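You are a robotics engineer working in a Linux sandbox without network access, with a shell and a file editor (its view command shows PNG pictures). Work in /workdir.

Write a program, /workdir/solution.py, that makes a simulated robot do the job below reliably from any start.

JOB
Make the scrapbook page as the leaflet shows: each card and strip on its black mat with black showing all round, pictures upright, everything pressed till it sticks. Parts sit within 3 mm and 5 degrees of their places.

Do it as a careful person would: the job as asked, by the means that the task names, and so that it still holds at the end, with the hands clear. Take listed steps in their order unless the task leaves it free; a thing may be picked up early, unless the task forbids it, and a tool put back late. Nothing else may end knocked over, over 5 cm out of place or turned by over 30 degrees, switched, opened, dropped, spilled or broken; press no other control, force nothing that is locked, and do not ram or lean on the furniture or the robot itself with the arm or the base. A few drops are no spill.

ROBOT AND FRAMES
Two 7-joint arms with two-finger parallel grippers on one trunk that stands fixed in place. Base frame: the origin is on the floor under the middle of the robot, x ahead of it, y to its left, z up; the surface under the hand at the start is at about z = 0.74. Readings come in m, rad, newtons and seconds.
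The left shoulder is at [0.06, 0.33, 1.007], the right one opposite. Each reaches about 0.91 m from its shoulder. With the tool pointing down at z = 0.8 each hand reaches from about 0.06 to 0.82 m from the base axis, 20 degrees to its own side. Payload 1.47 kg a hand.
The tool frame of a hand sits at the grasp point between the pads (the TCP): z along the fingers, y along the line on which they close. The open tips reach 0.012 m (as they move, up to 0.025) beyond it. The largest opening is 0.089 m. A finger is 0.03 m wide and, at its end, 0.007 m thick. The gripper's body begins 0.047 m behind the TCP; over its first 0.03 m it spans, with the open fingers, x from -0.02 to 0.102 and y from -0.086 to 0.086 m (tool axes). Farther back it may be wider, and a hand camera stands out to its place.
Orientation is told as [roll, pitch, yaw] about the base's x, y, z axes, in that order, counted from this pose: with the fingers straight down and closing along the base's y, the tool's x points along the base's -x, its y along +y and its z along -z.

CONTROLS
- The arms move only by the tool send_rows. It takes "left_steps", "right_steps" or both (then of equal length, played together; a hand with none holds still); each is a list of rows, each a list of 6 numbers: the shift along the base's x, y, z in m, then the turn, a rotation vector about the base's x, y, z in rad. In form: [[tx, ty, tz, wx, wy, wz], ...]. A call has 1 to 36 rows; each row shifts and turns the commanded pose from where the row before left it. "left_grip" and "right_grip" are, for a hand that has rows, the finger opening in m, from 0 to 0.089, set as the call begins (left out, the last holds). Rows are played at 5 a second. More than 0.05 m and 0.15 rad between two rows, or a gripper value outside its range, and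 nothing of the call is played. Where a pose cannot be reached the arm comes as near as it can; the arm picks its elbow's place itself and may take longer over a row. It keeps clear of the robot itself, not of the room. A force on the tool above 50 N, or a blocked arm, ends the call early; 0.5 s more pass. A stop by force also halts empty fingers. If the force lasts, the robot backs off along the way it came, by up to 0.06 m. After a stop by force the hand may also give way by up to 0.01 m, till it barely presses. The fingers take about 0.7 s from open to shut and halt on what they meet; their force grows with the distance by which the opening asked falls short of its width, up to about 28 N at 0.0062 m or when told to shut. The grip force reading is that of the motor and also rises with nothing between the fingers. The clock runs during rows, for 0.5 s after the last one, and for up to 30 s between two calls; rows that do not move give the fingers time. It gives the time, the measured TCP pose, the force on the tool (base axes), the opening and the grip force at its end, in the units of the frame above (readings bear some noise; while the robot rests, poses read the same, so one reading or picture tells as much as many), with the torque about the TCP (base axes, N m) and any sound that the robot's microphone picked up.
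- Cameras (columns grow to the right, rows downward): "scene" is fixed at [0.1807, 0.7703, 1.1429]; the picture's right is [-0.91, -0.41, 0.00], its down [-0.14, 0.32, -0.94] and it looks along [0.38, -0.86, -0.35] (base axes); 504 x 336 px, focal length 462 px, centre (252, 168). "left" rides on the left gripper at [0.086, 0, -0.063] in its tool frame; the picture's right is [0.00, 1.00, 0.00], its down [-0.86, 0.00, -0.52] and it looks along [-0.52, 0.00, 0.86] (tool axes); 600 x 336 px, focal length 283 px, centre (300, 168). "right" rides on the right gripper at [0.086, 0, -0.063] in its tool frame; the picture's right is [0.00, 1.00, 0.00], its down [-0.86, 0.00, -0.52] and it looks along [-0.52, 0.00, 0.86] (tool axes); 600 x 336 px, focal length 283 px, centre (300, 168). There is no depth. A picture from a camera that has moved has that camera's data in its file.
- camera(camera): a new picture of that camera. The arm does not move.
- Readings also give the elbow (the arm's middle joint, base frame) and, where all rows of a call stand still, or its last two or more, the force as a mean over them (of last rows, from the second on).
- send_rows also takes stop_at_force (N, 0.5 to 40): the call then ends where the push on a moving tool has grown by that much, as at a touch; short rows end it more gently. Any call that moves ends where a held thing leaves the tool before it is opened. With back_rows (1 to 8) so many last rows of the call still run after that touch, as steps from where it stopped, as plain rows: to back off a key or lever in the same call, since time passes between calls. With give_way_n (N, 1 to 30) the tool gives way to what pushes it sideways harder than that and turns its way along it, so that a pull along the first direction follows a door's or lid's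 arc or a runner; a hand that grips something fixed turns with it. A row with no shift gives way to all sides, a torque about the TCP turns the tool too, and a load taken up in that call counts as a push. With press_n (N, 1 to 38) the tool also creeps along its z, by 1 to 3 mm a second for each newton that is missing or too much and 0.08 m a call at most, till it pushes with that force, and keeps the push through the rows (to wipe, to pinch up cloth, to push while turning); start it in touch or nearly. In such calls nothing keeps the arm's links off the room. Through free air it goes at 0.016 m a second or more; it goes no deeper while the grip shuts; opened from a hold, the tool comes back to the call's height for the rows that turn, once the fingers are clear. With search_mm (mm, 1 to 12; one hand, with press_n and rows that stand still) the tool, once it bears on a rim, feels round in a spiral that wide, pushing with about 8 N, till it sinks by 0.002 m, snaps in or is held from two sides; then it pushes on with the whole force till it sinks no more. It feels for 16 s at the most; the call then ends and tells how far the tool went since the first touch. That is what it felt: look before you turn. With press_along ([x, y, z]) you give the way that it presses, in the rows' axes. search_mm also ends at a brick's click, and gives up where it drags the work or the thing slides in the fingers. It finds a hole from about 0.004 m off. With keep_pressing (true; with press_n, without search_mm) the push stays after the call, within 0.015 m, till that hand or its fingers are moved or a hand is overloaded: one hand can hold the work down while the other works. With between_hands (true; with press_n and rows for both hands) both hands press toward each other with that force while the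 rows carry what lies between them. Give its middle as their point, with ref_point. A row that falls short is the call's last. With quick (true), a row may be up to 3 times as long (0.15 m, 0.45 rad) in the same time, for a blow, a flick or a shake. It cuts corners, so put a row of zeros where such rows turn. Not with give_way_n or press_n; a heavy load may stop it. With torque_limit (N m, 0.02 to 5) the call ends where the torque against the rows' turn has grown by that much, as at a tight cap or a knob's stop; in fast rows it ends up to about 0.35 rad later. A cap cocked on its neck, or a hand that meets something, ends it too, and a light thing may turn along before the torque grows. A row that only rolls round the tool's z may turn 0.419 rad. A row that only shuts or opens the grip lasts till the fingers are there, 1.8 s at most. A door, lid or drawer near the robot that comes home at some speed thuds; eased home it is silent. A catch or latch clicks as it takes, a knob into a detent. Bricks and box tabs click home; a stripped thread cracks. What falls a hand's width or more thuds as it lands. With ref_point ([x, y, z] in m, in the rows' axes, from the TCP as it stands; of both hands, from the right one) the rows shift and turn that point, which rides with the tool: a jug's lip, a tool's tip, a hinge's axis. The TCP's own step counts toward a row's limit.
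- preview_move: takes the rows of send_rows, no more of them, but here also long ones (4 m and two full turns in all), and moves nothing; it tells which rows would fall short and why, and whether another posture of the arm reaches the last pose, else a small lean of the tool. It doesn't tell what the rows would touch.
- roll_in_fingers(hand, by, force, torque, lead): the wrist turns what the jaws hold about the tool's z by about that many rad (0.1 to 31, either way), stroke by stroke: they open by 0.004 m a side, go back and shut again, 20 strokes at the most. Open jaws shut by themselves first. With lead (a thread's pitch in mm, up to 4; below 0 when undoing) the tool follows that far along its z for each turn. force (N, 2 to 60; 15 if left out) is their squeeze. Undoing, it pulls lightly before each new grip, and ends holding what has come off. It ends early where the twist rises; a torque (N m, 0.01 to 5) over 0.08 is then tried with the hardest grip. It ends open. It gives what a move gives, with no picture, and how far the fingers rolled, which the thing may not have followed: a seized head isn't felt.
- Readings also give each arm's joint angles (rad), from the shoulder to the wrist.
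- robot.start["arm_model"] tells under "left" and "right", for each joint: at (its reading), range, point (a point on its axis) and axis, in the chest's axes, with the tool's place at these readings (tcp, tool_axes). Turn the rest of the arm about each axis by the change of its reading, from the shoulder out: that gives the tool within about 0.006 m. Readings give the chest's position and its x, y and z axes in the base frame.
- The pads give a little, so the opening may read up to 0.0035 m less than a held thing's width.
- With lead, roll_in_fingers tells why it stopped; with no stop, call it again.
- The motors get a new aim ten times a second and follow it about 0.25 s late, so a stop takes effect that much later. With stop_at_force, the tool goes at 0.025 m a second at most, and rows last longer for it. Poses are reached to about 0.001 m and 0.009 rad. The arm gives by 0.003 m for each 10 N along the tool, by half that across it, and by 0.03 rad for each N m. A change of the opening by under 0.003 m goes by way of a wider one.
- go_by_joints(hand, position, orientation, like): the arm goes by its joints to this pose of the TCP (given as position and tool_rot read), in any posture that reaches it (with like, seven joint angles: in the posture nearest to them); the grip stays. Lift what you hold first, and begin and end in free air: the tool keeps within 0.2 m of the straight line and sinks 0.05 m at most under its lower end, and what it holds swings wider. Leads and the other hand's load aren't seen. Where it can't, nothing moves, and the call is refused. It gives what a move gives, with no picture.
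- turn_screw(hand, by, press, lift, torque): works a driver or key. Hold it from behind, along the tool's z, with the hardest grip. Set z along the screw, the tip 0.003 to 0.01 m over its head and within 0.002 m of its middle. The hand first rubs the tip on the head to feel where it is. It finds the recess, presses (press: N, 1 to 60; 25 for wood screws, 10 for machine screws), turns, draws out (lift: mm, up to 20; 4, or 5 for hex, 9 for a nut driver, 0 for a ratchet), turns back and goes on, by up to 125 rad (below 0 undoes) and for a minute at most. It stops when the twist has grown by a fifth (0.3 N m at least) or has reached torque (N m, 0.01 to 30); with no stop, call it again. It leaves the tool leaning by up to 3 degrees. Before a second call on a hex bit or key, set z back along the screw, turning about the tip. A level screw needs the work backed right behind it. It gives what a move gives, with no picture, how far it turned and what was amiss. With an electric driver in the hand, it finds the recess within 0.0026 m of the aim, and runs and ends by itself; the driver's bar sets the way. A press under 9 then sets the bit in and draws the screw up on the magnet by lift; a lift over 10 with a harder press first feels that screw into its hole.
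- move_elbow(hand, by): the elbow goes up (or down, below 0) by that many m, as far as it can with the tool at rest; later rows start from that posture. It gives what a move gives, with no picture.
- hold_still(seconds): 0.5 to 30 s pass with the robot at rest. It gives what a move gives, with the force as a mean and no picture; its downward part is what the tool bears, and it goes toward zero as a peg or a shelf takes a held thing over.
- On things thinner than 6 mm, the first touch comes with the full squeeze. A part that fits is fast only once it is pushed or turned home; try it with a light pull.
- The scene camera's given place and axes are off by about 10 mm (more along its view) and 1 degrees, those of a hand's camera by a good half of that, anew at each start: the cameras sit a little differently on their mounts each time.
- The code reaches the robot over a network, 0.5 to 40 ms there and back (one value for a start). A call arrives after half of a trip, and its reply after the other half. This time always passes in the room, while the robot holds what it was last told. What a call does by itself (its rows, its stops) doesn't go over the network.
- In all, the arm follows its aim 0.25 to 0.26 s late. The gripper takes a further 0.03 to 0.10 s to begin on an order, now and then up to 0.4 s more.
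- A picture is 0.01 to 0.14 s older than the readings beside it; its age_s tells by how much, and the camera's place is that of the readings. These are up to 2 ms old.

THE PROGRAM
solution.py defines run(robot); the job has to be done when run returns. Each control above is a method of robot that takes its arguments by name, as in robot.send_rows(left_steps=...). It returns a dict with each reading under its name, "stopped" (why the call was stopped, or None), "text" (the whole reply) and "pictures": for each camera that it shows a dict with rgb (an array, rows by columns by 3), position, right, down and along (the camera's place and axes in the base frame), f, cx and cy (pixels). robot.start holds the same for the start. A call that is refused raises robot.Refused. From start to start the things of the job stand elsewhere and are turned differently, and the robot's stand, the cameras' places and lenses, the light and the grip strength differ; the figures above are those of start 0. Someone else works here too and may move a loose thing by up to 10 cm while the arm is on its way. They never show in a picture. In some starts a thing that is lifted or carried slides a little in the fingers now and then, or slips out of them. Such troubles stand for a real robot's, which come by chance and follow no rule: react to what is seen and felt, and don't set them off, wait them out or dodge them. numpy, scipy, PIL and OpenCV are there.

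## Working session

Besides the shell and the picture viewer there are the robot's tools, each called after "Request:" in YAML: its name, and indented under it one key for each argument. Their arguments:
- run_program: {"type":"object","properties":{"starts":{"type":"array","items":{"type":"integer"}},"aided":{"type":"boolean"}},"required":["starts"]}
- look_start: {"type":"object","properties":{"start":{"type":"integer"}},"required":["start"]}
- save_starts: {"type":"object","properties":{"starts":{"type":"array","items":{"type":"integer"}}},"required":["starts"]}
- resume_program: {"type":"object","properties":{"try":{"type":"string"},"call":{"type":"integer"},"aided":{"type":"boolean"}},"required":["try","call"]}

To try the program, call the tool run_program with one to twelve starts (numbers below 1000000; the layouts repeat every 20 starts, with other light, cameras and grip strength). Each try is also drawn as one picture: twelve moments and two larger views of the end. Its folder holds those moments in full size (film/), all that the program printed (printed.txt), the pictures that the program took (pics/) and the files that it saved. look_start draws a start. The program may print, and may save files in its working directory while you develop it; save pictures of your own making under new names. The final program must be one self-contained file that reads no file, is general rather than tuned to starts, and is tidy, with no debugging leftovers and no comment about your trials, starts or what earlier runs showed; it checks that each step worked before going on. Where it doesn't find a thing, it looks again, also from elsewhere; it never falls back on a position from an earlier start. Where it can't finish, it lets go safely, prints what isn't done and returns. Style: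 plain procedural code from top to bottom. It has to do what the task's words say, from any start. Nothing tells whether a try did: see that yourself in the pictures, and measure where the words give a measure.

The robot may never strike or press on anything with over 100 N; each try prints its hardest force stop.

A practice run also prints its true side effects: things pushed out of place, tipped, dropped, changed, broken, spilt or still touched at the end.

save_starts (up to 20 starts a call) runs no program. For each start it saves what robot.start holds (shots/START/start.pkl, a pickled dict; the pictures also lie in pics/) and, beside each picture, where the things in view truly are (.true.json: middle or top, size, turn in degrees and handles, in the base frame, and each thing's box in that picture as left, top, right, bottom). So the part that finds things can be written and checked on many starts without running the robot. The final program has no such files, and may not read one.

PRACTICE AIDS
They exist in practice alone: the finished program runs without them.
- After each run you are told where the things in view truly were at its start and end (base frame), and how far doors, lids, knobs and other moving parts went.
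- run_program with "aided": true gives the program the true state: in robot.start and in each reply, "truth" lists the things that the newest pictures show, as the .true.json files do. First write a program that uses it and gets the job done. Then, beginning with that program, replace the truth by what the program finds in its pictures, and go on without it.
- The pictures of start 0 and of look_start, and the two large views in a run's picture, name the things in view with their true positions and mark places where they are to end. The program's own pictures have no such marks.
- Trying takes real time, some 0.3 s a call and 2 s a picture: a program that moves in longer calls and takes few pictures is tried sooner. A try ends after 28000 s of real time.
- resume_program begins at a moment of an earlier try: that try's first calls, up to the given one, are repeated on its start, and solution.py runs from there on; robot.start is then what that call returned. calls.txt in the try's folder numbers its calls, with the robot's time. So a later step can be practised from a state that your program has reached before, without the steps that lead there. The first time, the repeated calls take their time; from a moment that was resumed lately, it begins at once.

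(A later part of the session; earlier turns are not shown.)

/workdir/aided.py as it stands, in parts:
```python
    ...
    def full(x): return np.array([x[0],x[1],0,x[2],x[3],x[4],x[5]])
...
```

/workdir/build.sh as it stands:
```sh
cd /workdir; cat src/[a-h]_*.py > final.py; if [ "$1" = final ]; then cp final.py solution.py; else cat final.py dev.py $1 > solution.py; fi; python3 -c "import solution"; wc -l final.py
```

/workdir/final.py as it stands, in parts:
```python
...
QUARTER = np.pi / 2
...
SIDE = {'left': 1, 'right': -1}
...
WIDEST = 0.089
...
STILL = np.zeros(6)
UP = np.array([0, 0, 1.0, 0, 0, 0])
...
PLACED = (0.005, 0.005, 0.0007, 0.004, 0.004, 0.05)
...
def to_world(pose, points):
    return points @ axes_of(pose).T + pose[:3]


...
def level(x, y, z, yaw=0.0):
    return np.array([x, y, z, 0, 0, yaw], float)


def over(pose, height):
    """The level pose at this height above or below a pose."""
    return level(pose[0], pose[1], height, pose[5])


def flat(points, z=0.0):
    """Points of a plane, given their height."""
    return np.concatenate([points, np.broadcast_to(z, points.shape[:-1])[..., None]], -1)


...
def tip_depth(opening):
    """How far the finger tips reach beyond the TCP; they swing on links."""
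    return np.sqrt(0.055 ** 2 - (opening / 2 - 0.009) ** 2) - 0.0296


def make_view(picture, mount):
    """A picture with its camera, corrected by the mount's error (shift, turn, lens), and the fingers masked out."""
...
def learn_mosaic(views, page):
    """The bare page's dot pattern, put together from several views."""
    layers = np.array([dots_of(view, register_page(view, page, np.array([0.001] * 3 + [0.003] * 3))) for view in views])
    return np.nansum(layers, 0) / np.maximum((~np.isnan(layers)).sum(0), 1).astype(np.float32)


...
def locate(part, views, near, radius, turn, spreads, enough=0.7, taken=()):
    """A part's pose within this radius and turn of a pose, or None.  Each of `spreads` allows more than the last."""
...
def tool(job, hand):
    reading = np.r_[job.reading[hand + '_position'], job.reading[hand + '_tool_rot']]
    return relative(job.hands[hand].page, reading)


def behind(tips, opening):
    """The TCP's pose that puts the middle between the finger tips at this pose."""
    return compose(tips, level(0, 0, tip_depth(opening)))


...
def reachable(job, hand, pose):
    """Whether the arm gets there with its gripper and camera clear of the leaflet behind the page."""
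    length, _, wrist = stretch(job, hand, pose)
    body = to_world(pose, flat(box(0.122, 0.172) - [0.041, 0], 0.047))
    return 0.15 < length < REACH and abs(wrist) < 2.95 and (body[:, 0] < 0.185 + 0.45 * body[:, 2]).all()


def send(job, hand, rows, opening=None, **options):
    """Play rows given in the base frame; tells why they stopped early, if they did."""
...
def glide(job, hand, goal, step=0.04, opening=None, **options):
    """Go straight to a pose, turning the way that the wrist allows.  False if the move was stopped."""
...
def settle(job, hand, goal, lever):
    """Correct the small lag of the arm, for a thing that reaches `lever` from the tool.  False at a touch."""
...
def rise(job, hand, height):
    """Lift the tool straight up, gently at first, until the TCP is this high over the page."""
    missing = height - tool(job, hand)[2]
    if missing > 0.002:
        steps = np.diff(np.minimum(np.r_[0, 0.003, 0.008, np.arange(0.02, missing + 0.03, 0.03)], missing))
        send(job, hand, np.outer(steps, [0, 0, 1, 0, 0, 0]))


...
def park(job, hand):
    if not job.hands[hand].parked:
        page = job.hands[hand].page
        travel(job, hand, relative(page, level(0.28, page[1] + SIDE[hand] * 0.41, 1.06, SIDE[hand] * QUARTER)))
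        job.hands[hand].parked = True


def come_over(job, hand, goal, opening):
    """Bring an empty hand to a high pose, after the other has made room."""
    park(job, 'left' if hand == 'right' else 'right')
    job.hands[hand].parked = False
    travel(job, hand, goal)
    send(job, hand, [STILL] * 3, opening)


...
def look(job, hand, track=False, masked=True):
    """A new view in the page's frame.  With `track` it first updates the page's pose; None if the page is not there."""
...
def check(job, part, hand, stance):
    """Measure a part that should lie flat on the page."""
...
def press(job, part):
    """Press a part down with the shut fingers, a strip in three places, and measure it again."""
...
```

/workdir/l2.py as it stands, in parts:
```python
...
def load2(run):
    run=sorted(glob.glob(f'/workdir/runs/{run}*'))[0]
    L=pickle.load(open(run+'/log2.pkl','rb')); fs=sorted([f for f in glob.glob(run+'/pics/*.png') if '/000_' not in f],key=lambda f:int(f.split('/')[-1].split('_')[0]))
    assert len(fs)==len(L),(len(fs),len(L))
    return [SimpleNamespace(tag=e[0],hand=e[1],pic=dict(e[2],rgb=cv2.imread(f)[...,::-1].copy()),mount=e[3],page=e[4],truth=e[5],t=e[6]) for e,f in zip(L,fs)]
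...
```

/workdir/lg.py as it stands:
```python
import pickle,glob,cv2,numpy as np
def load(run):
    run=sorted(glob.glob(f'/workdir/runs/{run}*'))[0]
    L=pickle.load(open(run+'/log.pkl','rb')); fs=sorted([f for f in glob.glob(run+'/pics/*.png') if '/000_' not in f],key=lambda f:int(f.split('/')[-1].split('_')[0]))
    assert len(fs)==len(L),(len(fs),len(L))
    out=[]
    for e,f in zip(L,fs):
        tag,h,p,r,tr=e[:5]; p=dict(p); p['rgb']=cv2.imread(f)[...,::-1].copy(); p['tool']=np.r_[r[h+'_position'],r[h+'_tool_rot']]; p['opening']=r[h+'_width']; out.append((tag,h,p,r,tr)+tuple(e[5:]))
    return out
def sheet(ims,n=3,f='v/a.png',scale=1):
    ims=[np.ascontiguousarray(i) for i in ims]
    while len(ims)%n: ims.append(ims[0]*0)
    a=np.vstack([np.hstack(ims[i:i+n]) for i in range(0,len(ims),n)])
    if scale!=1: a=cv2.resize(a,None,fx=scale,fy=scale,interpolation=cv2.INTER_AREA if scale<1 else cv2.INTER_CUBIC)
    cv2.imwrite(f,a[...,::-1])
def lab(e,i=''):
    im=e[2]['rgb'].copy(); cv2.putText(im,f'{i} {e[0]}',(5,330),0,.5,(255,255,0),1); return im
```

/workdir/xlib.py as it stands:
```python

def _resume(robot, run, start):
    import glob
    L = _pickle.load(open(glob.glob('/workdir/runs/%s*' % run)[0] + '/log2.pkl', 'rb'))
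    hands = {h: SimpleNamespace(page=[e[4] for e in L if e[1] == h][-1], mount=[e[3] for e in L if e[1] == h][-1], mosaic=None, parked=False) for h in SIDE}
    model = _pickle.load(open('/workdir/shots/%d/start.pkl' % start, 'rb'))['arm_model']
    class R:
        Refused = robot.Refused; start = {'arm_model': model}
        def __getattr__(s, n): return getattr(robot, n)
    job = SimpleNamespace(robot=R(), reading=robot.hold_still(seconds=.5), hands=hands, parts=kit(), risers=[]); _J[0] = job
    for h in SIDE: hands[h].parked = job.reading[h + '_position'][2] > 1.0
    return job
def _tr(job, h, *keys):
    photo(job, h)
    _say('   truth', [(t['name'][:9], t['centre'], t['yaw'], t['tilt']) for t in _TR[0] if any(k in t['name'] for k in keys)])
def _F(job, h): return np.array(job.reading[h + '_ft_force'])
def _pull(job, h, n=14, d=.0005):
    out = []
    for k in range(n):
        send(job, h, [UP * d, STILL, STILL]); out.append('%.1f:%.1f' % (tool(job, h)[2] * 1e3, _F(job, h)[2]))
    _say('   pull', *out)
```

```bash
cd /workdir; for r in 007 008 009 010 011 012 013 014 015; do echo "== $r" $(ls runs/${r}*); cut -c1-220 runs/${r}*/out.txt 2>/dev/null| head -20; done
```

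```text
== 007 calls.txt film film.png log.pkl out.txt pics printed.txt solution.py
rows right 9.2 [0.4845, -0.3914, 0.7766] [0.0, -0.001, -1.569] F [0.2, -0.1, 0.4] T [-0.01, 0.05, 0.03] w 0.0578 21.8 []
rows right 13.7 [0.4494, -0.1182, 0.9486] [0.007, 1.299, -1.565] F [-0.8, 0.1, 0.1] T [-0.01, 0.02, 0.01] w 0.0578 22.4 []
rows left 15.9 [0.4489, 0.12, 0.9996] [0.003, 0.995, 1.574] F [-0.3, 0.0, -0.9] T [0.0, -0.03, 0.01] w 0.089 0.0 []
rows right 28.6 [0.4903, -0.0603, 0.7709] [0.001, 0.0, -1.569] F [0.6, 0.4, 0.1] T [0.0, 0.0, 0.04] w 0.0578 22.0 ["stopped in row 5 (right hand): the force on the tool changed by as much as was asked; the commanded pose
   TRUTH {'name': 'small black mat', 'centre': [0.49, -0.061, 0.75], 'yaw': -90.0, 'tilt': 0, 'foot_top_z': [0.748, 0.752]}
     page [0.48, -0.06, 0.747] -90.0 [0.746, 0.748]
===== 0 0
      [0.4531, -0.0591, 0.7731] [0.5, -0.6, 0.8]
      [0.4545, -0.0597, 0.7731] [-0.6, -1.1, 0.0]
      [0.4556, -0.0589, 0.774] [-0.1, 0.2, -0.7]
      [0.4564, -0.0587, 0.7756] [-1.5, -0.1, 3.8]
      [0.4566, -0.0588, 0.7757] [-2.4, 1.0, 5.1]
      [0.4576, -0.0585, 0.7764] [-1.7, -1.2, 5.0]
      [0.4586, -0.0588, 0.7765] [-2.7, -0.6, 5.0]
   TRUTH {'name': 'small black mat', 'centre': [0.492, -0.061, 0.75], 'yaw': -90.0, 'tilt': 0, 'foot_top_z': [0.748, 0.752]}
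     page [0.48, -0.06, 0.747] -90.0 [0.746, 0.748]
   TRUTH {'name': 'small black mat', 'centre': [0.492, -0.061, 0.75], 'yaw': -90.0, 'tilt': 0, 'foot_top_z': [0.748, 0.752]}
     page [0.48, -0.06, 0.747] -90.0 [0.746, 0.748]
rows right 53.2 [0.4923, -0.0602, 0.7763] [-0.004, -0.002, -1.576] F [-1.4, -0.9, 4.1] T [-0.01, 0.06, -0.04] w 0.0001 21.7 []
===== 5 10
== 008 calls.txt film film.png log.pkl out.txt pics printed.txt solution.py
rows right 9.2 [0.5943, -0.3913, 0.777] [-0.002, 0.0, -1.571] F [0.1, -0.1, 0.5] T [-0.01, 0.05, 0.03] w 0.0578 21.8 []
rows right 17.1 [0.4901, 0.0324, 0.7711] [0.0, 0.0, -1.571] F [0.1, -0.1, 0.1] T [0.0, 0.0, 0.03] w 0.0578 22.3 ["stopped in row 6 (right hand): the force on the tool changed by as much as was asked; the commanded pose n
   TRUTH {'name': 'small black mat', 'centre': [0.49, 0.032, 0.75], 'yaw': -90.0, 'tilt': 0, 'foot_top_z': [0.748, 0.752]}
     page [0.48, -0.06, 0.747] -90.0 [0.746, 0.748]
===== 0 0
      [0.4929, 0.0316, 0.7701] [0.5, 0.3, 0.0]
      [0.4948, 0.0321, 0.7712] [-0.2, 0.8, 3.0]
      [0.4952, 0.0322, 0.7711] [-1.9, -1.2, 3.7]
   TRUTH {'name': 'small black mat', 'centre': [0.491, 0.032, 0.75], 'yaw': -90.0, 'tilt': 0, 'foot_top_z': [0.748, 0.752]}
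     page [0.48, -0.06, 0.747] -90.0 [0.746, 0.748]
===== 0 0
      [0.4892, 0.0307, 0.77] [-0.2, -0.1, -0.1]
      [0.4869, 0.0306, 0.7697] [-0.4, 0.7, -0.4]
      [0.4854, 0.031, 0.7707] [0.0, 0.3, 2.6]
   TRUTH {'name': 'small black mat', 'centre': [0.49, 0.032, 0.75], 'yaw': -90.0, 'tilt': 0, 'foot_top_z': [0.748, 0.752]}
     page [0.479, -0.06, 0.747] -90.0 [0.746, 0.748]
rows right 46.3 [0.4901, 0.032, 0.7763] [0.0, 0.0, -1.571] F [-0.8, -1.0, 2.9] T [-0.04, 0.03, -0.03] w 0.0 21.8 []
   TRUTH {'name': 'small black mat', 'centre': [0.49, 0.032, 0.75], 'yaw': -90.0, 'tilt': 0, 'foot_top_z': [0.748, 0.752]}
     page [0.479, -0.06, 0.747] -90.0 [0.746, 0.748]
===== 4 10
== 009 calls.txt film film.png log.pkl out.txt pics printed.txt solution.py
   TRUTH {'name': 'small black mat', 'centre': [0.594, -0.393, 0.771], 'yaw': -90.0, 'tilt': 0, 'foot_top_z': [0.769, 0.773]}
     page [0.48, -0.06, 0.747] -90.0 [0.746, 0.748]
===== 0 0
   TRUTH {'name': 'small black mat', 'centre': [0.49, 0.033, 0.75], 'yaw': -90.0, 'tilt': 0, 'foot_top_z': [0.748, 0.752]}
     page [0.48, -0.06, 0.747] -90.0 [0.746, 0.748]
at right 29.9 [0.4904, 0.0329, 0.7689] [0.003, 0.002, -1.571] F [0.4, 0.2, -0.3] T [-0.02, 0.02, 0.02] w 0.0633 0.0 []
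rows right 32.8 [0.5005, 0.0314, 0.7699] [0.003, 0.002, -1.571] F [-0.1, 0.1, -0.2] T [-0.03, -0.02, 0.0] w 0.0633 0.1 []
hold right 33.9 [0.5004, 0.0316, 0.7699] [0.003, 0.002, -1.571] F [0.2, 0.3, -0.7] T [-0.01, -0.04, -0.01] w 0.0633 0.1 []
   TRUTH {'name': 'small black mat', 'centre': [0.498, 0.033, 0.75], 'yaw': -90.0, 'tilt': 0, 'foot_top_z': [0.748, 0.752]}
     page [0.48, -0.06, 0.747] -90.0 [0.746, 0.748]
   TRUTH {'name': 'small black mat', 'centre': [0.497, 0.034, 0.765], 'yaw': -90.0, 'tilt': 0, 'foot_top_z': [0.763, 0.767]}
     page [0.48, -0.06, 0.747] -90.0 [0.746, 0.748]
===== 3 5
   TRUTH {'name': 'small black mat', 'centre': [0.489, 0.035, 0.75], 'yaw': -90.0, 'tilt': 0, 'foot_top_z': [0.748, 0.752]}
     page [0.48, -0.06, 0.747] -90.0 [0.746, 0.748]
rows right 57.6 [0.4899, 0.0343, 0.7764] [0.002, 0.003, -1.571] F [-2.0, 0.0, 3.3] T [-0.06, 0.05, -0.04] w 0.0001 22.4 []
   TRUTH {'name': 'small black mat', 'centre': [0.489, 0.035, 0.75], 'yaw': -90.0, 'tilt': 0, 'foot_top_z': [0.748, 0.752]}
     page [0.48, -0.06, 0.747] -90.0 [0.746, 0.748]
at right 67.0 [0.4904, 0.035, 0.7686] [0.0, 0.005, -1.571] F [0.9, -0.2, -0.1] T [0.01, 0.02, -0.03] w 0.064 0.0 []
rows right 69.9 [0.4999, 0.0359, 0.7684] [0.0, 0.005, -1.571] F [0.0, 0.3, 0.5] T [0.03, 0.0, 0.0] w 0.064 0.2 []
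== 010 calls.txt film film.png out.txt pics printed.txt solution.py
===== 0 0 0 pull [0.49  0.033 0.75 ] [ 0.48  -0.06   0.747]
    [0.0,0.0][-0.7,0.9,4.6] [-0.1,0.0][0.1,0.8,5.6] [-0.9,-0.1][1.4,0.8,3.3] [-1.3,-0.1][-1.2,0.9,3.7] [-2.2,0.2][-0.5,-0.4,0.0] [-1.9,0.2][-0.1,0.2,1.7] [-2.0,1.0][0.3,0.7,-0.1]
    (array([0.491, 0.033, 0.75 ]), array([ 0.481, -0.06 ,  0.747]))
===== 0 0 0 shear [0.49  0.033 0.75 ] [ 0.481 -0.06   0.747]
    [0.0,0.0][0.2,-0.4,5.2] [0.0,0.0][-0.5,0.6,6.5] [-0.3,0.1][0.0,1.3,3.6] [-1.2,0.1][-0.5,1.9,5.6] [-1.5,-0.2][-1.1,2.4,5.4] [-2.5,0.0][-1.2,2.6,4.4] [-2.8,-0.1][-0.1,3.5,5.7]
    (array([0.491, 0.032, 0.75 ]), array([ 0.481, -0.061,  0.747]))
rows right 139.8 [0.4922, 0.0308, 0.7761] [0.002, 0.002, -1.576] F [-0.7, -1.6, 13.0] T [-0.07, 0.04, 0.0] w 0.0 21.6 []
===== 1 15 10 pull [0.491 0.032 0.75 ] [ 0.481 -0.061  0.747]
    [0.0,0.0][0.3,-0.3,-0.8] [0.0,0.0][-0.1,-0.9,-0.2] [0.1,1.0][0.9,-0.7,0.5] [-0.8,2.0][-0.2,-1.1,-0.5] [-0.8,3.0][0.3,-0.2,0.0] [0.6,3.9][-0.2,-0.7,-1.0] [-0.3,4.8][0.3,-0.5,0.2]
    (array([0.492, 0.032, 0.755]), array([ 0.481, -0.061,  0.747]))
rows right 206.4 [0.4889, 0.0323, 0.7761] [0.003, 0.002, -1.578] F [-0.3, -1.9, 11.8] T [-0.12, 0.04, 0.03] w 0.0 22.2 []
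===== 1 15 10 shear [0.49  0.034 0.75 ] [ 0.481 -0.061  0.747]
    [0.0,0.0][-0.2,0.0,-0.2] [-2.4,-0.2][0.0,0.3,1.4] [-2.2,-0.2][-0.2,0.6,-0.3] [-3.7,-0.2][1.1,-0.3,-0.5] [-4.9,0.0][0.2,-0.6,0.7] [-6.1,1.0][-0.9,0.6,0.1] [-6.0,1.0][-0.2,-0.1,-0.6]
    (array([0.49 , 0.027, 0.751]), array([ 0.481, -0.061,  0.747]))
rows right 275.6 [0.4908, 0.0344, 0.7762] [0.014, 0.005, -1.576] F [-4.7, -2.9, 26.4] T [-0.3, 0.13, -0.09] w 0.0001 22.3 []
===== 1 36 25 pull [0.492 0.034 0.75 ] [ 0.481 -0.06   0.747]
    [0.0,0.0][-0.3,0.4,2.4] [-1.6,0.2][-0.5,-1.0,0.2] [-1.5,0.2][-0.2,0.5,0.4] [-1.3,1.0][-0.3,0.2,-0.7] [-2.3,2.2][0.2,-0.4,0.8] [-0.8,3.2][-0.4,-0.1,0.1] [-2.0,3.2][0.5,0.5,-0.1]
    (array([0.492, 0.032, 0.754]), array([ 0.481, -0.06 ,  0.747]))
rows right 343.7 [0.49, 0.0352, 0.7762] [0.016, 0.003, -1.578] F [-3.6, -4.9, 28.1] T [-0.27, 0.15, -0.01] w 0.0 21.8 []
===== 1 36 25 shear [0.491 0.034 0.75 ] [ 0.481 -0.059  0.747]
== 011 calls.txt film film.png out.txt pics printed.txt solution.py
===== 0 0 top [0.491 0.034 0.75 ] [ 0.48  -0.06   0.747]
    touch [0.4913, 0.0338, 0.7764] [0.3, 0.1, 1.2] mat [0.491 0.034 0.75 ] page [ 0.48  -0.06   0.747] rel [11. 94.]
    drag [0.4913, 0.0233, 0.7764] [0.2, 0.8, 0.1] mat [0.491 0.034 0.75 ] page [ 0.48  -0.06   0.747] rel [11. 94.]
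===== 0 0 side [0.491 0.034 0.75 ] [ 0.48  -0.06   0.747]
    page touch [0.4904, 0.095, 0.7726] [-0.4, -0.2, -0.4] mat [0.491 0.034 0.75 ] page [ 0.48  -0.06   0.747] rel [11. 94.]
    push [0.491, 0.0894, 0.7731] [-0.8, 1.7, 0.0] mat [0.491 0.033 0.75 ] page [ 0.48  -0.06   0.747] rel [11. 93.]
    push [0.4912, 0.0854, 0.7739] [-0.1, -0.2, -0.6] mat [0.491 0.029 0.75 ] page [ 0.48  -0.061  0.747] rel [11. 90.]
    push [0.491, 0.0811, 0.7733] [0.2, 0.1, -0.6] mat [0.491 0.025 0.75 ] page [ 0.48  -0.061  0.747] rel [11. 86.]
===== 10 5 top [0.491 0.025 0.75 ] [ 0.48  -0.061  0.747]
rows right 86.8 [0.4899, 0.0242, 0.7762] [0.005, 0.002, -1.565] F [-0.1, 0.1, 6.7] T [-0.1, 0.02, -0.04] w 0.0 22.0 []
    pressed [0.4901, 0.0227, 0.7971] [0.3, 0.5, -0.1] mat [0.491 0.025 0.75 ] page [ 0.48  -0.061  0.747] rel [11. 86.]
    touch [0.4906, 0.0237, 0.7762] [-0.2, 0.6, 0.2] mat [0.491 0.025 0.75 ] page [ 0.48  -0.061  0.747] rel [11. 86.]
    drag [0.4908, 0.0147, 0.7765] [-0.4, 2.1, 1.9] mat [0.491 0.025 0.75 ] page [ 0.48  -0.061  0.747] rel [11. 86.]
===== 10 5 side [0.489 0.035 0.75 ] [ 0.481 -0.061  0.747]
rows right 117.6 [0.489, 0.0344, 0.7762] [0.003, 0.002, -1.574] F [-0.2, 1.2, 6.4] T [-0.03, 0.03, -0.01] w 0.0 22.0 []
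    pressed [0.4881, 0.0359, 0.7974] [0.3, -0.2, -0.1] mat [0.489 0.035 0.75 ] page [ 0.481 -0.061  0.747] rel [ 8. 96.]
    page touch [0.4879, 0.095, 0.7724] [-1.3, -0.5, -0.8] mat [0.489 0.035 0.75 ] page [ 0.481 -0.061  0.747] rel [ 8. 96.]
    push [0.4891, 0.0911, 0.7737] [0.6, 0.3, 0.1] mat [0.489 0.035 0.75 ] page [ 0.481 -0.061  0.747] rel [ 8. 96.]
    push [0.4897, 0.0886, 0.7741] [0.0, -0.4, 0.6] mat [0.489 0.032 0.75 ] page [ 0.481 -0.061  0.747] rel [ 8. 93.]
    push [0.4897, 0.083, 0.7749] [0.8, -0.2, -0.8] mat [0.489 0.026 0.75 ] page [ 0.481 -0.061  0.747] rel [ 8. 87.]
== 012 pics
== 013 calls.txt film film.png out.txt pics printed.txt solution.py
== centre mat
    held [0.4911, -0.0631, 0.787] [0.7, -0.1, 0.3] 0.058 mat [ 0.491 -0.064  0.767] -90.0 0 rel [11. -4.]
    placed [0.491, -0.0587, 0.8] [-1.4, -0.1, 0.3] 0.0662 mat [ 0.49  -0.061  0.75 ] -90.0 0 rel [10. -1.]
rows right 31.8 [0.4898, -0.0616, 0.7761] [0.007, 0.002, -1.578] F [-1.6, -1.4, 18.5] T [-0.1, 0.06, 0.0] w 0.0 22.1 []
    before [0.4899, -0.0613, 0.7962] [-0.3, -0.3, 0.2] 0.0 mat [ 0.491 -0.06   0.75 ] -90.0 0 rel [11.  0.]
    push [0.4903, -0.0054, 0.7737] [0.8, -0.3, -0.5] 0.0 mat [ 0.491 -0.062  0.75 ] -90.0 0 rel [11. -2.]
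    push [0.4908, -0.0097, 0.7734] [0.0, 0.8, 0.0] 0.0 mat [ 0.491 -0.066  0.75 ] -90.0 0 rel [11. -6.]
== held
    held [0.4912, -0.0588, 0.7859] [-0.1, -1.4, -0.1] 0.0579 mat [ 0.491 -0.059  0.766] -90.0 0 rel [11.  1.]
rows right 62.2 [0.4913, -0.0603, 0.77] [0.0, 0.002, -1.571] F [-5.2, -4.0, 15.7] T [-0.16, 0.31, -0.02] w 0.0579 21.9 []
    pressed held [0.4913, -0.0603, 0.77] [-5.2, -4.0, 15.7] 0.0579 mat [ 0.491 -0.061  0.75 ] -90.0 0 rel [10. -1.]
    before [0.49, -0.0625, 0.7917] [-0.6, -0.5, 1.1] 0.0659 mat [ 0.491 -0.061  0.75 ] -90.0 0 rel [10. -1.]
    push [0.4915, -0.0046, 0.775] [0.3, 0.2, -0.9] 0.0 mat [ 0.491 -0.061  0.75 ] -90.0 0 rel [10. -1.]
    push [0.4914, -0.0091, 0.7748] [0.2, -0.6, -0.5] 0.0 mat [ 0.491 -0.066  0.75 ] -90.0 0 rel [10. -6.]
== many
    held [0.4897, -0.0598, 0.7865] [0.0, -0.9, 0.1] 0.058 mat [ 0.49  -0.059  0.766] -90.0 0 rel [10.  1.]
    placed [0.4902, -0.0599, 0.7993] [-0.6, 0.3, 1.3] 0.0657 mat [ 0.49  -0.059  0.75 ] -90.0 0 rel [10.  1.]
rows right 100.0 [0.4894, -0.0585, 0.7761] [0.009, 0.002, -1.569] F [-3.9, -1.8, 19.4] T [-0.08, 0.12, 0.0] w 0.0 21.8 []
rows right 107.4 [0.4902, -0.0327, 0.7762] [0.011, 0.002, -1.569] F [-0.8, -0.6, 16.0] T [-0.16, 0.06, 0.03] w 0.0 22.1 []
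rows right 114.9 [0.4908, -0.0853, 0.7759] [0.007, 0.001, -1.569] F [-4.1, -2.2, 20.0] T [-0.04, 0.12, -0.01] w 0.0 21.4 []
== 014 calls.txt film film.png out.txt pics printed.txt solution.py
== none
    before [0.4905, -0.0612, 0.8008] [0.0, 0.6, -0.4] 0.0659 mat [ 0.491 -0.061  0.75 ] -90.0 0 rel [11. -1.]
     0.0:0.5 0.0:-1.2 -1.5:-0.1 -2.0:-0.6 -2.0:-1.4 -2.0:0.1 -3.6:-0.6 -3.6:-0.6 -4.3:-0.4 -4.6:0.1 -4.7:1.1 -6.1:0.0 -6.1:-0.1 -6.1:-0.6 -7.0:-1.0 -7.0:0.3
    push [0.4921, -0.0085, 0.7741] [-0.3, 0.3, 0.3] 0.0 mat [ 0.491 -0.065  0.75 ] -90.0 0 rel [11. -5.]
== 12
    placed [0.4893, -0.0591, 0.8009] [0.0, 0.3, 0.3] 0.0658 mat [ 0.491 -0.059  0.75 ] -90.0 0 rel [11.  1.]
rows right 74.8 [0.4913, -0.0592, 0.7763] [0.003, 0.0, -1.571] F [-0.8, -0.9, 10.2] T [-0.02, 0.04, 0.01] w 0.0 21.7 []
    before [0.4907, -0.0595, 0.7975] [0.5, -0.5, 0.2] 0.0 mat [ 0.491 -0.059  0.75 ] -90.0 0 rel [11.  1.]
     -0.9:0.9 -1.6:0.4 -2.3:-0.8 -1.4:0.1 -1.4:0.5 -2.6:-0.4 -3.2:1.8 -4.1:0.5 -4.0:-0.2 -4.0:-0.6 -5.1:0.2 -6.4:-0.6 -6.4:0.3 -7.2:-0.4 -8.5:0.6 -8.2:0.0
    push [0.4921, -0.0081, 0.7742] [-0.2, 0.0, -0.4] 0.0 mat [ 0.491 -0.065  0.75 ] -90.0 0 rel [11. -4.]
== 24
    placed [0.4891, -0.0603, 0.7985] [0.1, -0.5, 0.9] 0.0661 mat [ 0.489 -0.062  0.75 ] -90.0 0 rel [ 9. -1.]
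rows right 130.2 [0.49, -0.0623, 0.7761] [0.005, 0.003, -1.575] F [-3.5, -4.3, 20.4] T [-0.26, 0.11, -0.02] w 0.0 22.1 []
    before [0.4895, -0.0628, 0.7969] [0.1, 0.9, -0.7] 0.0 mat [ 0.489 -0.061  0.75 ] -90.0 0 rel [ 8. -1.]
     0.0:-0.1 -1.1:0.0 -1.2:1.0 -1.2:-0.4 -2.0:-0.1 -2.7:-0.3 -2.7:-0.5 -2.7:-0.5 -3.2:0.7 -3.8:0.8 -4.0:3.4 -4.0:2.8 -6.7:-0.2 -7.4:0.1 -7.4:0.1 -7.4:-0.5
    push [0.4878, -0.009, 0.774] [-0.1, -0.5, 0.2] 0.0 mat [ 0.489 -0.066  0.75 ] -90.0 0 rel [ 9. -5.]
== 0
    before [0.4891, -0.0597, 0.7996] [-0.6, 0.0, -0.2] 0.0661 mat [ 0.49  -0.063  0.75 ] -90.0 0 rel [10. -2.]
     0.0:-0.2 -0.3:-0.2 -1.2:0.4 -1.2:-0.4 -2.7:-0.6 -2.7:-0.1 -2.7:0.4 -3.7:0.3 -3.8:-0.6 -3.9:-0.1 -4.6:0.5 -4.6:-0.2 -4.6:0.1 -4.6:-0.3 -5.9:0.4 -6.7:-0.4
    push [0.492, -0.0119, 0.7753] [0.2, -0.4, 0.8] 0.0002 mat [ 0.49  -0.069  0.75 ] -90.0 0 rel [10. -8.]
== 015 calls.txt film film.png out.txt pics printed.txt solution.py
== none
    before mat [ 0.491 -0.064  0.75 ] -90.0 page [ 0.48 -0.06] rel [11. -4.]
     1.5 [-5.3  0.6]:[-0.4, -0.3, -0.3]
    push mat [ 0.49  -0.068  0.75 ] -90.0 page [ 0.48 -0.06] rel [10. -8.]
== 8
rows right 64.5 [0.4903, -0.0611, 0.7762] [0.0, 0.0, -1.564] F [0.2, -1.7, 4.8] T [-0.03, -0.03, 0.03] w 0.0 22.0 []
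    before mat [ 0.49 -0.06  0.75] -90.0 page [ 0.48 -0.06] rel [10.  0.]
     1.5 [-4.7  0.3]:[0.0, -0.4, -0.3]
    push mat [ 0.49  -0.062  0.75 ] -90.0 page [ 0.48 -0.06] rel [10. -2.]
== 14
rows right 104.1 [0.4899, -0.0602, 0.7765] [0.007, 0.001, -1.573] F [-1.7, -1.6, 11.8] T [-0.05, 0.04, 0.0] w 0.0 22.2 []
    before mat [ 0.49  -0.059  0.75 ] -90.0 page [ 0.481 -0.06 ] rel [9. 1.]
     1.5 [-4.7 -1. ]:[-0.7, 0.5, 1.1]! 1.5 [-6.1 -1.1]:[-0.7, -0.5, 0.6]! 2.5 [-7.7 -1. ]:[0.2, -0.4, 0.3]
    push mat [ 0.49  -0.063  0.75 ] -90.0 page [ 0.481 -0.061] rel [ 9. -2.]
== 24
rows right 150.1 [0.4906, -0.0602, 0.7762] [0.014, 0.002, -1.571] F [-3.7, -4.5, 21.3] T [-0.16, 0.15, 0.01] w 0.0 22.4 []
    before mat [ 0.49 -0.06  0.75] -90.0 page [ 0.481 -0.06 ] rel [9. 0.]
     1.5 [-4.5  0. ]:[-0.3, -0.4, 0.1]! 1.5 [-6.4  1.8]:[0.8, -0.2, -0.8]
    push mat [ 0.49  -0.064  0.75 ] -90.0 page [ 0.481 -0.061] rel [ 9. -3.]
== 0
```

```bash
cd /workdir; cat > mkmos.py <<'EOF'
from l2 import *
L=load2(sys.argv[1]); M={}
for h in SIDE:
    es=[e for e in L if e.hand==h]; later=[e for e in es if e.tag!='learn_page'][0]
    M[h]=learn_mosaic([make_view(e.pic,later.mount) for e in es if e.tag=='learn_page'][-4:],later.page)
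pickle.dump(M,open('mos.pkl','wb'))
EOF
python3 mkmos.py 023
cat > xpush3.py <<'EOF'

def _drag(job, part, dz=0.0017):
    axis = np.array({'aeroplane': (0, 1), 'compass': (0, 1), 'star': (0, 1)}.get(part.name, (1, 0)), float)
    ext = part.outline @ axis; w = np.ptp(ext) + 0.006
    spot = level(*(part.place + axis * (ext.max() + ext.min()) / 2), part.base + dz, QUARTER if axis[0] else 0)
    for h, t in [(h, t) for h in sorted(SIDE, key=lambda h: job.hands[h].parked) for t in (0, np.pi)]:
        s = behind(spot + [0, 0, 0, 0, 0, t], w)
        if reachable(job, h, s): break
    arm = job.hands[h]
    def measure():
        glide(job, h, over(s, .07), opening=WIDEST); v = look(job, h, track=True)
        p = v and locate(part, [v], level(*part.place, part.base), .01, .1, (PLACED,), .5)
        return to_world(arm.page, flat(part.place))[:2], (p if p is not None else np.full(6, np.nan))
    come_over(job, h, over(s, .11), WIDEST); a, pa = measure()
    home = to_world(_HOME[h], flat(part.place))[:2]
    way = -axis * np.sign((a - home) @ axis)
    if pa[0] == pa[0]: s[:2] += pa[:2] - part.place
    glide(job, h, s + UP * .012, opening=w); settle(job, h, s + UP * .006, .01)
    glide(job, h, s, .001, stop_at_force=2); settle(job, h, s, .01); z0 = (tool(job, h)[2] - tip_depth(w) - part.base) * 1e3
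    send(job, h, [np.r_[way * .0005, 0, 0, 0, 0]] * 12 + [STILL] * 3); z1 = (tool(job, h)[2] - tip_depth(w) - part.base) * 1e3
    went = (tool(job, h) - s)[:2] @ way * 1e3; f = _F(job, h)
    send(job, h, [np.r_[-way * .002, 0, 0, 0, .0]]); rise(job, h, .07); b, pb = measure()
    print('DRAG %-18s %s room %.1f  PAGE %.1f  part on page %.1f  (finger %.1f, z %.1f %.1f, F %s)' % (part.name, h, 1 - (a - home) @ way * 1e3, (b - a) @ way * 1e3, (pb - pa)[:2] @ way * 1e3, went - 3, z0, z1, f))
def _F(job, h): return np.array(job.reading[h + '_ft_force'])
EOF
cat > x1.py <<'EOF'
exec(open('/workdir/xlib.py').read()); exec(open('/workdir/xpush3.py').read())
def _run(robot):
    global _HOME
    job = _resume(robot, '023', 7); P = job.parts
    L = _pickle.load(open('/workdir/runs/023_start7/log2.pkl', 'rb')); _HOME = {h: [e[4] for e in L if e[1] == h and e[0] != 'learn_page'][0] for h in SIDE}
    for h, m in _pickle.load(open('/workdir/mos.pkl', 'rb')).items(): job.hands[h].mosaic = m
    for part in P[5:11]: _drag(job, part)
    for h in SIDE: park(job, h)
    print('end')
EOF
sh build.sh x1.py
```

```text
1009 final.py
```

Request:
resume_program:
  try: "023_start7"
  call: 828

```text
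start 7: the program ran to its end; ended at 1264 s after 122 calls; force stops 0; side effects: none; picture: runs/027_start7/film.png
truly, at the start (base frame, m): thin black strip middle [0.62, 0.335, 0.756], turned 0.0 degrees; orange pattern strip middle [0.62, 0.28, 0.756], turned 0.0 degrees; small black mat middle [0.695, -0.242, 0.756], turned -90.0 degrees; small beach print middle [0.695, -0.128, 0.756], turned -90.0 degrees; small black mat middle [0.585, -0.242, 0.756], turned -90.0 degrees; motto card middle [0.585, -0.128, 0.756], turned -90.0 degrees; small black mat middle [0.475, -0.242, 0.756], turned -90.0 degrees; small hills print middle [0.475, -0.128, 0.756], turned -90.0 degrees; broad black strip middle [0.62, 0.464, 0.756], turned 0.0 degrees; grey marbled band middle [0.62, 0.396, 0.756], turned 0.0 degrees; gold chipboard star middle [0.462, 0.295, 0.757], turned -90.0 degrees; brown chipboard compass middle [0.46, 0.365, 0.756], turned -90.0 degrees; red chipboard aeroplane middle [0.46, 0.435, 0.757], turned -90.0 degrees; polka-dot album page middle [0.58, 0.09, 0.747], turned -90.0 degrees; pink project board middle [0.58, 0.09, 0.747], turned -90.0 degrees
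truly, at the end (base frame, m): thin black strip middle [0.665, 0.09, 0.75], turned -90.0 degrees; orange pattern strip middle [0.665, 0.091, 0.754], turned -90.0 degrees; small black mat middle [0.59, -0.004, 0.75], turned -90.0 degrees; small beach print middle [0.589, 0.184, 0.754], turned -91.0 degrees; small black mat middle [0.59, 0.09, 0.75], turned -90.0 degrees; motto card middle [0.591, 0.091, 0.754], turned -90.0 degrees; small black mat middle [0.589, 0.184, 0.75], turned -90.0 degrees; small hills print middle [0.589, -0.004, 0.754], turned -90.0 degrees; broad black strip middle [0.51, 0.09, 0.75], turned -89.0 degrees; grey marbled band middle [0.51, 0.09, 0.754], turned -90.0 degrees; gold chipboard star middle [0.462, 0.295, 0.757], turned -90.0 degrees; brown chipboard compass middle [0.456, 0.322, 0.756], turned -12.0 degrees; red chipboard aeroplane middle [0.707, -0.021, 0.75], turned -89.0 degrees
end
```

```bash
cd /workdir; grep -v "settle True" $(ls -d runs/* | tail -1)/out.txt | cut -c1-200
```

```text
1117   #0 measure beach print [ 9.7 93.4  4.4 -0.1  0.  -0.7] | 
1135   #1 measure beach print [ 9.7 93.4  4.4 -0.1  0.  -0.7] | 
DRAG beach print        left room 1.7  PAGE 0.9  part on page 0.0  (finger 1.2, z 2.1 2.1, F [0.7 1.1 3.2])
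1143   #2 measure motto card [10.9  0.2  4.5  0.  -0.   0. ] | 
1164   #3 measure motto card [10.9  0.2  4.5  0.  -0.   0. ] | 
DRAG motto card         left room 1.2  PAGE 0.4  part on page 0.0  (finger 1.7, z 1.5 3.3, F [1.2 0.9 2.6])
1171   #4 measure hills print [  9.4 -94.3   4.5   0.1  -0.    0.2] | 
1187   #5 measure hills print [  9.4 -94.3   4.4   0.    0.    0.2] | 
DRAG hills print        left room 1.3  PAGE -0.0  part on page 0.0  (finger 1.8, z 1.8 3.3, F [-0.5 -0.1  0.1])
1194   #6 measure grey band [-70.   -1.    4.2   0.1   0.    0.1] | 
1208   #7 measure grey band [-70.   -1.    4.2   0.1   0.    0.1] | 
DRAG grey band          left room 1.2  PAGE 0.4  part on page -0.0  (finger 2.1, z 1.7 3.2, F [ 2.3 -0.7  2.6])
1216   #8 measure orange strip [85.3 -0.4  4.3  0.  -0.  -0.1] | 
1235   #9 measure orange strip [85.3 -0.6  4.3  0.  -0.  -0.1] | 
DRAG orange strip       left room 1.6  PAGE 0.3  part on page -0.0  (finger 1.0, z 1.0 1.1, F [-2.1 -0.9  0.3])
1246   #10 measure aeroplane [ 126.6 -115.8   -0.1   -0.     0.     0.9] | 
1259   #11 measure aeroplane [ 126.7 -111.7   -0.2   -0.     0.     0.8] | 
DRAG aeroplane          right room 1.1  PAGE 0.6  part on page 4.0  (finger 3.1, z 2.3 1.4, F [0.5 0.9 0.1])
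end
```

```bash
cd /workdir; sed -i 's/for part in P\[5:11\]: _drag(job, part)/for part in P[7:8] + P[:5]: _drag(job, part, .001)/' x1.py; sed -i 's/\] \* 12 + \[STILL\]/] * 13 + [STILL]/' xpush3.py; sh build.sh x1.py
```

```text
1009 final.py
```

Request:
resume_program:
  try: "023_start7"
  call: 828

```text
start 7: the program ran to its end; ended at 1264 s after 125 calls; force stops 0; side effects: none; picture: runs/028_start7/film.png
truly, at the start (base frame, m): thin black strip middle [0.62, 0.335, 0.756], turned 0.0 degrees; orange pattern strip middle [0.62, 0.28, 0.756], turned 0.0 degrees; small black mat middle [0.695, -0.242, 0.756], turned -90.0 degrees; small beach print middle [0.695, -0.128, 0.756], turned -90.0 degrees; small black mat middle [0.585, -0.242, 0.756], turned -90.0 degrees; motto card middle [0.585, -0.128, 0.756], turned -90.0 degrees; small black mat middle [0.475, -0.242, 0.756], turned -90.0 degrees; small hills print middle [0.475, -0.128, 0.756], turned -90.0 degrees; broad black strip middle [0.62, 0.464, 0.756], turned 0.0 degrees; grey marbled band middle [0.62, 0.396, 0.756], turned 0.0 degrees; gold chipboard star middle [0.462, 0.295, 0.757], turned -90.0 degrees; brown chipboard compass middle [0.46, 0.365, 0.756], turned -90.0 degrees; red chipboard aeroplane middle [0.46, 0.435, 0.757], turned -90.0 degrees; polka-dot album page middle [0.58, 0.09, 0.747], turned -90.0 degrees; pink project board middle [0.58, 0.09, 0.747], turned -90.0 degrees
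truly, at the end (base frame, m): thin black strip middle [0.668, 0.09, 0.75], turned -90.0 degrees; orange pattern strip middle [0.668, 0.091, 0.754], turned -90.0 degrees; small black mat middle [0.587, -0.005, 0.75], turned -90.0 degrees; small beach print middle [0.59, 0.184, 0.754], turned -91.0 degrees; small black mat middle [0.59, 0.09, 0.75], turned -90.0 degrees; motto card middle [0.591, 0.091, 0.754], turned -90.0 degrees; small black mat middle [0.59, 0.184, 0.75], turned -90.0 degrees; small hills print middle [0.584, -0.004, 0.754], turned -90.0 degrees; broad black strip middle [0.506, 0.091, 0.75], turned -90.0 degrees; grey marbled band middle [0.506, 0.09, 0.754], turned -90.0 degrees; gold chipboard star middle [0.462, 0.295, 0.757], turned -90.0 degrees; brown chipboard compass middle [0.456, 0.322, 0.756], turned -12.0 degrees; red chipboard aeroplane middle [0.708, -0.025, 0.75], turned -89.0 degrees
end
```

```bash
cd /workdir; grep -v "settle True" $(ls -d runs/* | tail -1)/out.txt | cut -c1-200
```

```text
1116   #0 measure hills print [  9.4 -94.4   4.4   0.    0.    0.2] | 
1133   #1 measure hills print [  6.6 -94.5   4.4  -0.   -0.    0.2] | 
DRAG hills print        left room 1.7  PAGE 0.5  part on page 2.8  (finger 2.5, z 1.0 1.2, F [-0.2 -0.2 -0.4])
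1141   #2 measure left mat None | 
1160   #3 measure left mat None | 
DRAG left mat           left room 1.4  PAGE 0.8  part on page nan  (finger 2.6, z 0.7 3.0, F [ 1.  -0.5  3.2])
1166   #4 measure middle mat None | 
1185   #5 measure middle mat None | 
DRAG middle mat         left room 1.4  PAGE 0.3  part on page nan  (finger 3.3, z 1.2 3.3, F [-0.8 -0.8  2.4])
1192   #6 measure right mat [ 10.2 -94.3  -1.3  -0.   -0.    0.2] | 
1209   #7 measure right mat [  7.3 -94.5  -0.3  -0.2  -0.    0.1] | 
DRAG right mat          left room 1.2  PAGE 0.3  part on page 2.9  (finger 3.4, z 1.2 1.0, F [ 0.7  0.2 -0.7])
1217   #8 measure broad black strip None | 
1235   #9 measure broad black strip None | 
DRAG broad black strip  left room 1.0  PAGE 0.5  part on page nan  (finger 4.4, z 0.9 0.0, F [-0.3  0.2  0.8])
1242   #10 measure thin black strip None | 
1260   #11 measure thin black strip None | 
DRAG thin black strip   left room 1.7  PAGE 0.9  part on page nan  (finger 2.5, z 1.6 1.8, F [-1.4  0.7 -0.5])
end
```

```bash
cd /workdir; sed -i 's/for part in P\[7:8\] + P\[:5\]: _drag(job, part, .001)/for part in [P[7]] * 3 + [P[10]] * 3: _drag(job, part, .001)/' x1.py; sh build.sh x1.py
```

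```text
1009 final.py
```

Request:
resume_program:
  try: "023_start7"
  call: 828

```text
start 7: the program ran to its end; ended at 1257 s after 118 calls; force stops 0; side effects: none; picture: runs/029_start7/film.png
truly, at the start (base frame, m): thin black strip middle [0.62, 0.335, 0.756], turned 0.0 degrees; orange pattern strip middle [0.62, 0.28, 0.756], turned 0.0 degrees; small black mat middle [0.695, -0.242, 0.756], turned -90.0 degrees; small beach print middle [0.695, -0.128, 0.756], turned -90.0 degrees; small black mat middle [0.585, -0.242, 0.756], turned -90.0 degrees; motto card middle [0.585, -0.128, 0.756], turned -90.0 degrees; small black mat middle [0.475, -0.242, 0.756], turned -90.0 degrees; small hills print middle [0.475, -0.128, 0.756], turned -90.0 degrees; broad black strip middle [0.62, 0.464, 0.756], turned 0.0 degrees; grey marbled band middle [0.62, 0.396, 0.756], turned 0.0 degrees; gold chipboard star middle [0.462, 0.295, 0.757], turned -90.0 degrees; brown chipboard compass middle [0.46, 0.365, 0.756], turned -90.0 degrees; red chipboard aeroplane middle [0.46, 0.435, 0.757], turned -90.0 degrees; polka-dot album page middle [0.58, 0.09, 0.747], turned -90.0 degrees; pink project board middle [0.58, 0.09, 0.747], turned -90.0 degrees
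truly, at the end (base frame, m): thin black strip middle [0.664, 0.09, 0.75], turned -90.0 degrees; orange pattern strip middle [0.665, 0.091, 0.754], turned -90.0 degrees; small black mat middle [0.589, -0.004, 0.75], turned -90.0 degrees; small beach print middle [0.589, 0.184, 0.754], turned -91.0 degrees; small black mat middle [0.589, 0.09, 0.75], turned -90.0 degrees; motto card middle [0.59, 0.091, 0.754], turned -90.0 degrees; small black mat middle [0.589, 0.184, 0.75], turned -90.0 degrees; small hills print middle [0.592, -0.003, 0.754], turned -90.0 degrees; broad black strip middle [0.51, 0.091, 0.75], turned -90.0 degrees; grey marbled band middle [0.51, 0.09, 0.754], turned -90.0 degrees; gold chipboard star middle [0.462, 0.295, 0.757], turned -90.0 degrees; brown chipboard compass middle [0.456, 0.322, 0.756], turned -12.0 degrees; red chipboard aeroplane middle [0.707, -0.025, 0.75], turned -90.0 degrees
end
```

```bash
cd /workdir; grep DRAG $(ls -d runs/* | tail -1)/out.txt | cut -c1-200
```

```text
DRAG hills print        left room 1.7  PAGE 1.6  part on page 1.8  (finger 2.6, z 0.3 0.8, F [ 0.4  0.  -0.1])
DRAG hills print        left room 1.9  PAGE 0.2  part on page 2.5  (finger 2.6, z 0.7 0.3, F [ 0.4  0.3 -0.3])
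DRAG hills print        left room 1.7  PAGE 0.1  part on page 3.1  (finger 3.4, z 0.3 -0.1, F [-0.1 -0.7 -0.3])
DRAG aeroplane          right room 2.2  PAGE 1.9  part on page 3.9  (finger 2.9, z 0.4 1.2, F [ 0.1 -0.8 -0.4])
DRAG aeroplane          right room 1.6  PAGE -0.1  part on page 2.3  (finger 2.6, z 1.1 2.2, F [-0.2  1.   0.2])
DRAG aeroplane          right room 1.5  PAGE 0.5  part on page 1.2  (finger 3.5, z 1.2 3.8, F [-0.2  1.   4. ])
```

```bash
cd /workdir; python3 - <<'EOF'
s=open('x1.py').read()
s=s.replace("    for part in [P[7]] * 3 + [P[10]] * 3: _drag(job, part, .001)\n","""    _drag(job, P[2], .0008); _drag(job, P[2], .0008)
    P[7].pose = level(*P[7].place, .004); check(job, P[7], 'left', tool(job, 'left')); press(job, P[7])
    _drag(job, P[2], .0008); _drag(job, P[2], .0008)
    _drag(job, P[3], .0008); _drag(job, P[3], .0008)
    P[8].pose = level(*P[8].place, .004); check(job, P[8], 'left', tool(job, 'left')); press(job, P[8])
    _drag(job, P[3], .0008); _drag(job, P[3], .0008)
""")
open('x1.py','w').write(s)
EOF
sh build.sh x1.py
```

```text
1009 final.py
```

Request:
resume_program:
  try: "023_start7"
  call: 828

```text
start 7: the program ran to its end; ended at 1164 s after 45 calls; force stops 0; side effects: none; picture: runs/030_start7/film.png
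truly, at the start (base frame, m): thin black strip middle [0.62, 0.335, 0.756], turned 0.0 degrees; orange pattern strip middle [0.62, 0.28, 0.756], turned 0.0 degrees; small black mat middle [0.695, -0.242, 0.756], turned -90.0 degrees; small beach print middle [0.695, -0.128, 0.756], turned -90.0 degrees; small black mat middle [0.585, -0.242, 0.756], turned -90.0 degrees; motto card middle [0.585, -0.128, 0.756], turned -90.0 degrees; small black mat middle [0.475, -0.242, 0.756], turned -90.0 degrees; small hills print middle [0.475, -0.128, 0.756], turned -90.0 degrees; broad black strip middle [0.62, 0.464, 0.756], turned 0.0 degrees; grey marbled band middle [0.62, 0.396, 0.756], turned 0.0 degrees; gold chipboard star middle [0.462, 0.295, 0.757], turned -90.0 degrees; brown chipboard compass middle [0.46, 0.365, 0.756], turned -90.0 degrees; red chipboard aeroplane middle [0.46, 0.435, 0.757], turned -90.0 degrees; polka-dot album page middle [0.58, 0.09, 0.747], turned -90.0 degrees; pink project board middle [0.58, 0.09, 0.747], turned -90.0 degrees
truly, at the end (base frame, m): thin black strip middle [0.666, 0.09, 0.75], turned -90.0 degrees; orange pattern strip middle [0.666, 0.09, 0.754], turned -90.0 degrees; small black mat middle [0.591, -0.005, 0.75], turned -90.0 degrees; small beach print middle [0.59, 0.184, 0.754], turned -91.0 degrees; small black mat middle [0.591, 0.09, 0.75], turned -90.0 degrees; motto card middle [0.591, 0.091, 0.754], turned -90.0 degrees; small black mat middle [0.59, 0.184, 0.75], turned -90.0 degrees; small hills print middle [0.59, -0.004, 0.754], turned -90.0 degrees; broad black strip middle [0.511, 0.09, 0.75], turned -90.0 degrees; grey marbled band middle [0.511, 0.09, 0.754], turned -90.0 degrees; gold chipboard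 star middle [0.462, 0.295, 0.757], turned -90.0 degrees; brown chipboard compass middle [0.456, 0.322, 0.756], turned -12.0 degrees; red chipboard aeroplane middle [0.708, -0.025, 0.75], turned -89.0 degrees; polka-dot album page middle [0.581, 0.09, 0.747], turned -90.0 degrees; pink project board middle [0.58, 0.09, 0.747], turned -90.0 degrees; scrapbook page leaflet middle [0.882, 0.201, 0.873], turned -91.0 degrees
Traceback (most recent call last):
  File "solution.py", line 1067, in run
    try: _run(robot)
         ~~~~^^^^^^^
  File "solution.py", line 1077, in _run
    P[7].pose = level(*P[7].place, .004); check(job, P[7], 'left', tool(job, 'left')); press(job, P[7])
                                          ~~~~~^^^^^^^^^^^^^^^^^^^^^^^^^^^^^^^^^^^^^^
  File "solution.py", line 1021, in g
    r = f(*a, **k); after(r, *a, **k); return r
                    ~~~~~^^^^^^^^^^^^
  File "solution.py", line 1055, in <lambda>
    _wrap('check', lambda r, job, part, *a: _say(' check', part.name, part.seen, 'off %.1f' % (misplacement(job, part) * 1e3)))
                                                                                               ~~~~~~~~~~~~^^^^^^^^^^^
  File "solution.py", line 823, in misplacement
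    places.append(level(*under.pose[:2], part.base, wrap(under.pose[5], np.pi)))
                         ~~~~~~~~~~^^^^
TypeError: 'NoneType' object is not subscriptable
TypeError: 'NoneType' object is not subscriptable
```

```bash
cd /workdir; grep -v "settle True" $(ls -d runs/* | tail -1)/out.txt | cut -c1-200
```

```text
1118   #0 measure right mat None | 
1138   #1 measure right mat None | 
DRAG right mat          left room 1.8  PAGE 1.2  part on page nan  (finger 2.3, z 1.2 2.8, F [ 0.7 -0.2  2.2])
1144   #2 measure right mat None | 
1161   #3 measure right mat None | 
DRAG right mat          left room 1.3  PAGE 0.7  part on page nan  (finger 3.7, z 0.9 3.0, F [-1.2 -0.9  3.2])
1164   #4 check hills print [  9.4 -94.2   4.4  -0.1  -0.    0.2] | 
Traceback (most recent call last):
  File "solution.py", line 1067, in run
    try: _run(robot)
         ~~~~^^^^^^^
  File "solution.py", line 1077, in _run
    P[7].pose = level(*P[7].place, .004); check(job, P[7], 'left', tool(job, 'left')); press(job, P[7])
                                          ~~~~~^^^^^^^^^^^^^^^^^^^^^^^^^^^^^^^^^^^^^^
  File "solution.py", line 1021, in g
    r = f(*a, **k); after(r, *a, **k); return r
                    ~~~~~^^^^^^^^^^^^
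  File "solution.py", line 1055, in <lambda>
    _wrap('check', lambda r, job, part, *a: _say(' check', part.name, part.seen, 'off %.1f' % (misplacement(job, part) * 1e3)))
                                                                                               ~~~~~~~~~~~~^^^^^^^^^^^
  File "solution.py", line 823, in misplacement
    places.append(level(*under.pose[:2], part.base, wrap(under.pose[5], np.pi)))
                         ~~~~~~~~~~^^^^
TypeError: 'NoneType' object is not subscriptable
```

```bash
cd /workdir; cat > x1.py <<'EOF'
exec(open('/workdir/xlib.py').read()); exec(open('/workdir/xpush3.py').read())
def _break(job, part):
    h = 'left'; w = np.ptp(part.outline[:, 0]); s = behind(level(*part.place, .0005, QUARTER), w)
    come_over(job, h, over(s, .11), w + .006); glide(job, h, s + UP * .012); settle(job, h, s + UP * .006, .01)
    glide(job, h, s, .001, stop_at_force=2); send(job, h, [STILL] * 4, w - .008); send(job, h, [UP * .002] * 3); look(job, h, track=True)
    settle(job, h, s + UP * .002, .05); send(job, h, [STILL] * 3, w + .006); rise(job, h, .07); print('broke', part.name)
def _run(robot):
    global _HOME
    job = _resume(robot, '023', 7); P = job.parts
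    for p in P: p.pose = level(*p.place, p.base)
    L = _pickle.load(open('/workdir/runs/023_start7/log2.pkl', 'rb')); _HOME = {h: [e[4] for e in L if e[1] == h and e[0] != 'learn_page'][0] for h in SIDE}
    for h, m in _pickle.load(open('/workdir/mos.pkl', 'rb')).items(): job.hands[h].mosaic = m
    for a, b in ((2, 7), (0, 5), (3, 8)):
        _break(job, P[a]); check(job, P[b], 'left', tool(job, 'left'))
        if a != 0: press(job, P[b])
        _drag(job, P[a], .0008); _drag(job, P[a], .0008)
    for h in SIDE: park(job, h)
    print('end')
EOF
sh build.sh x1.py
```

```text
1009 final.py
```

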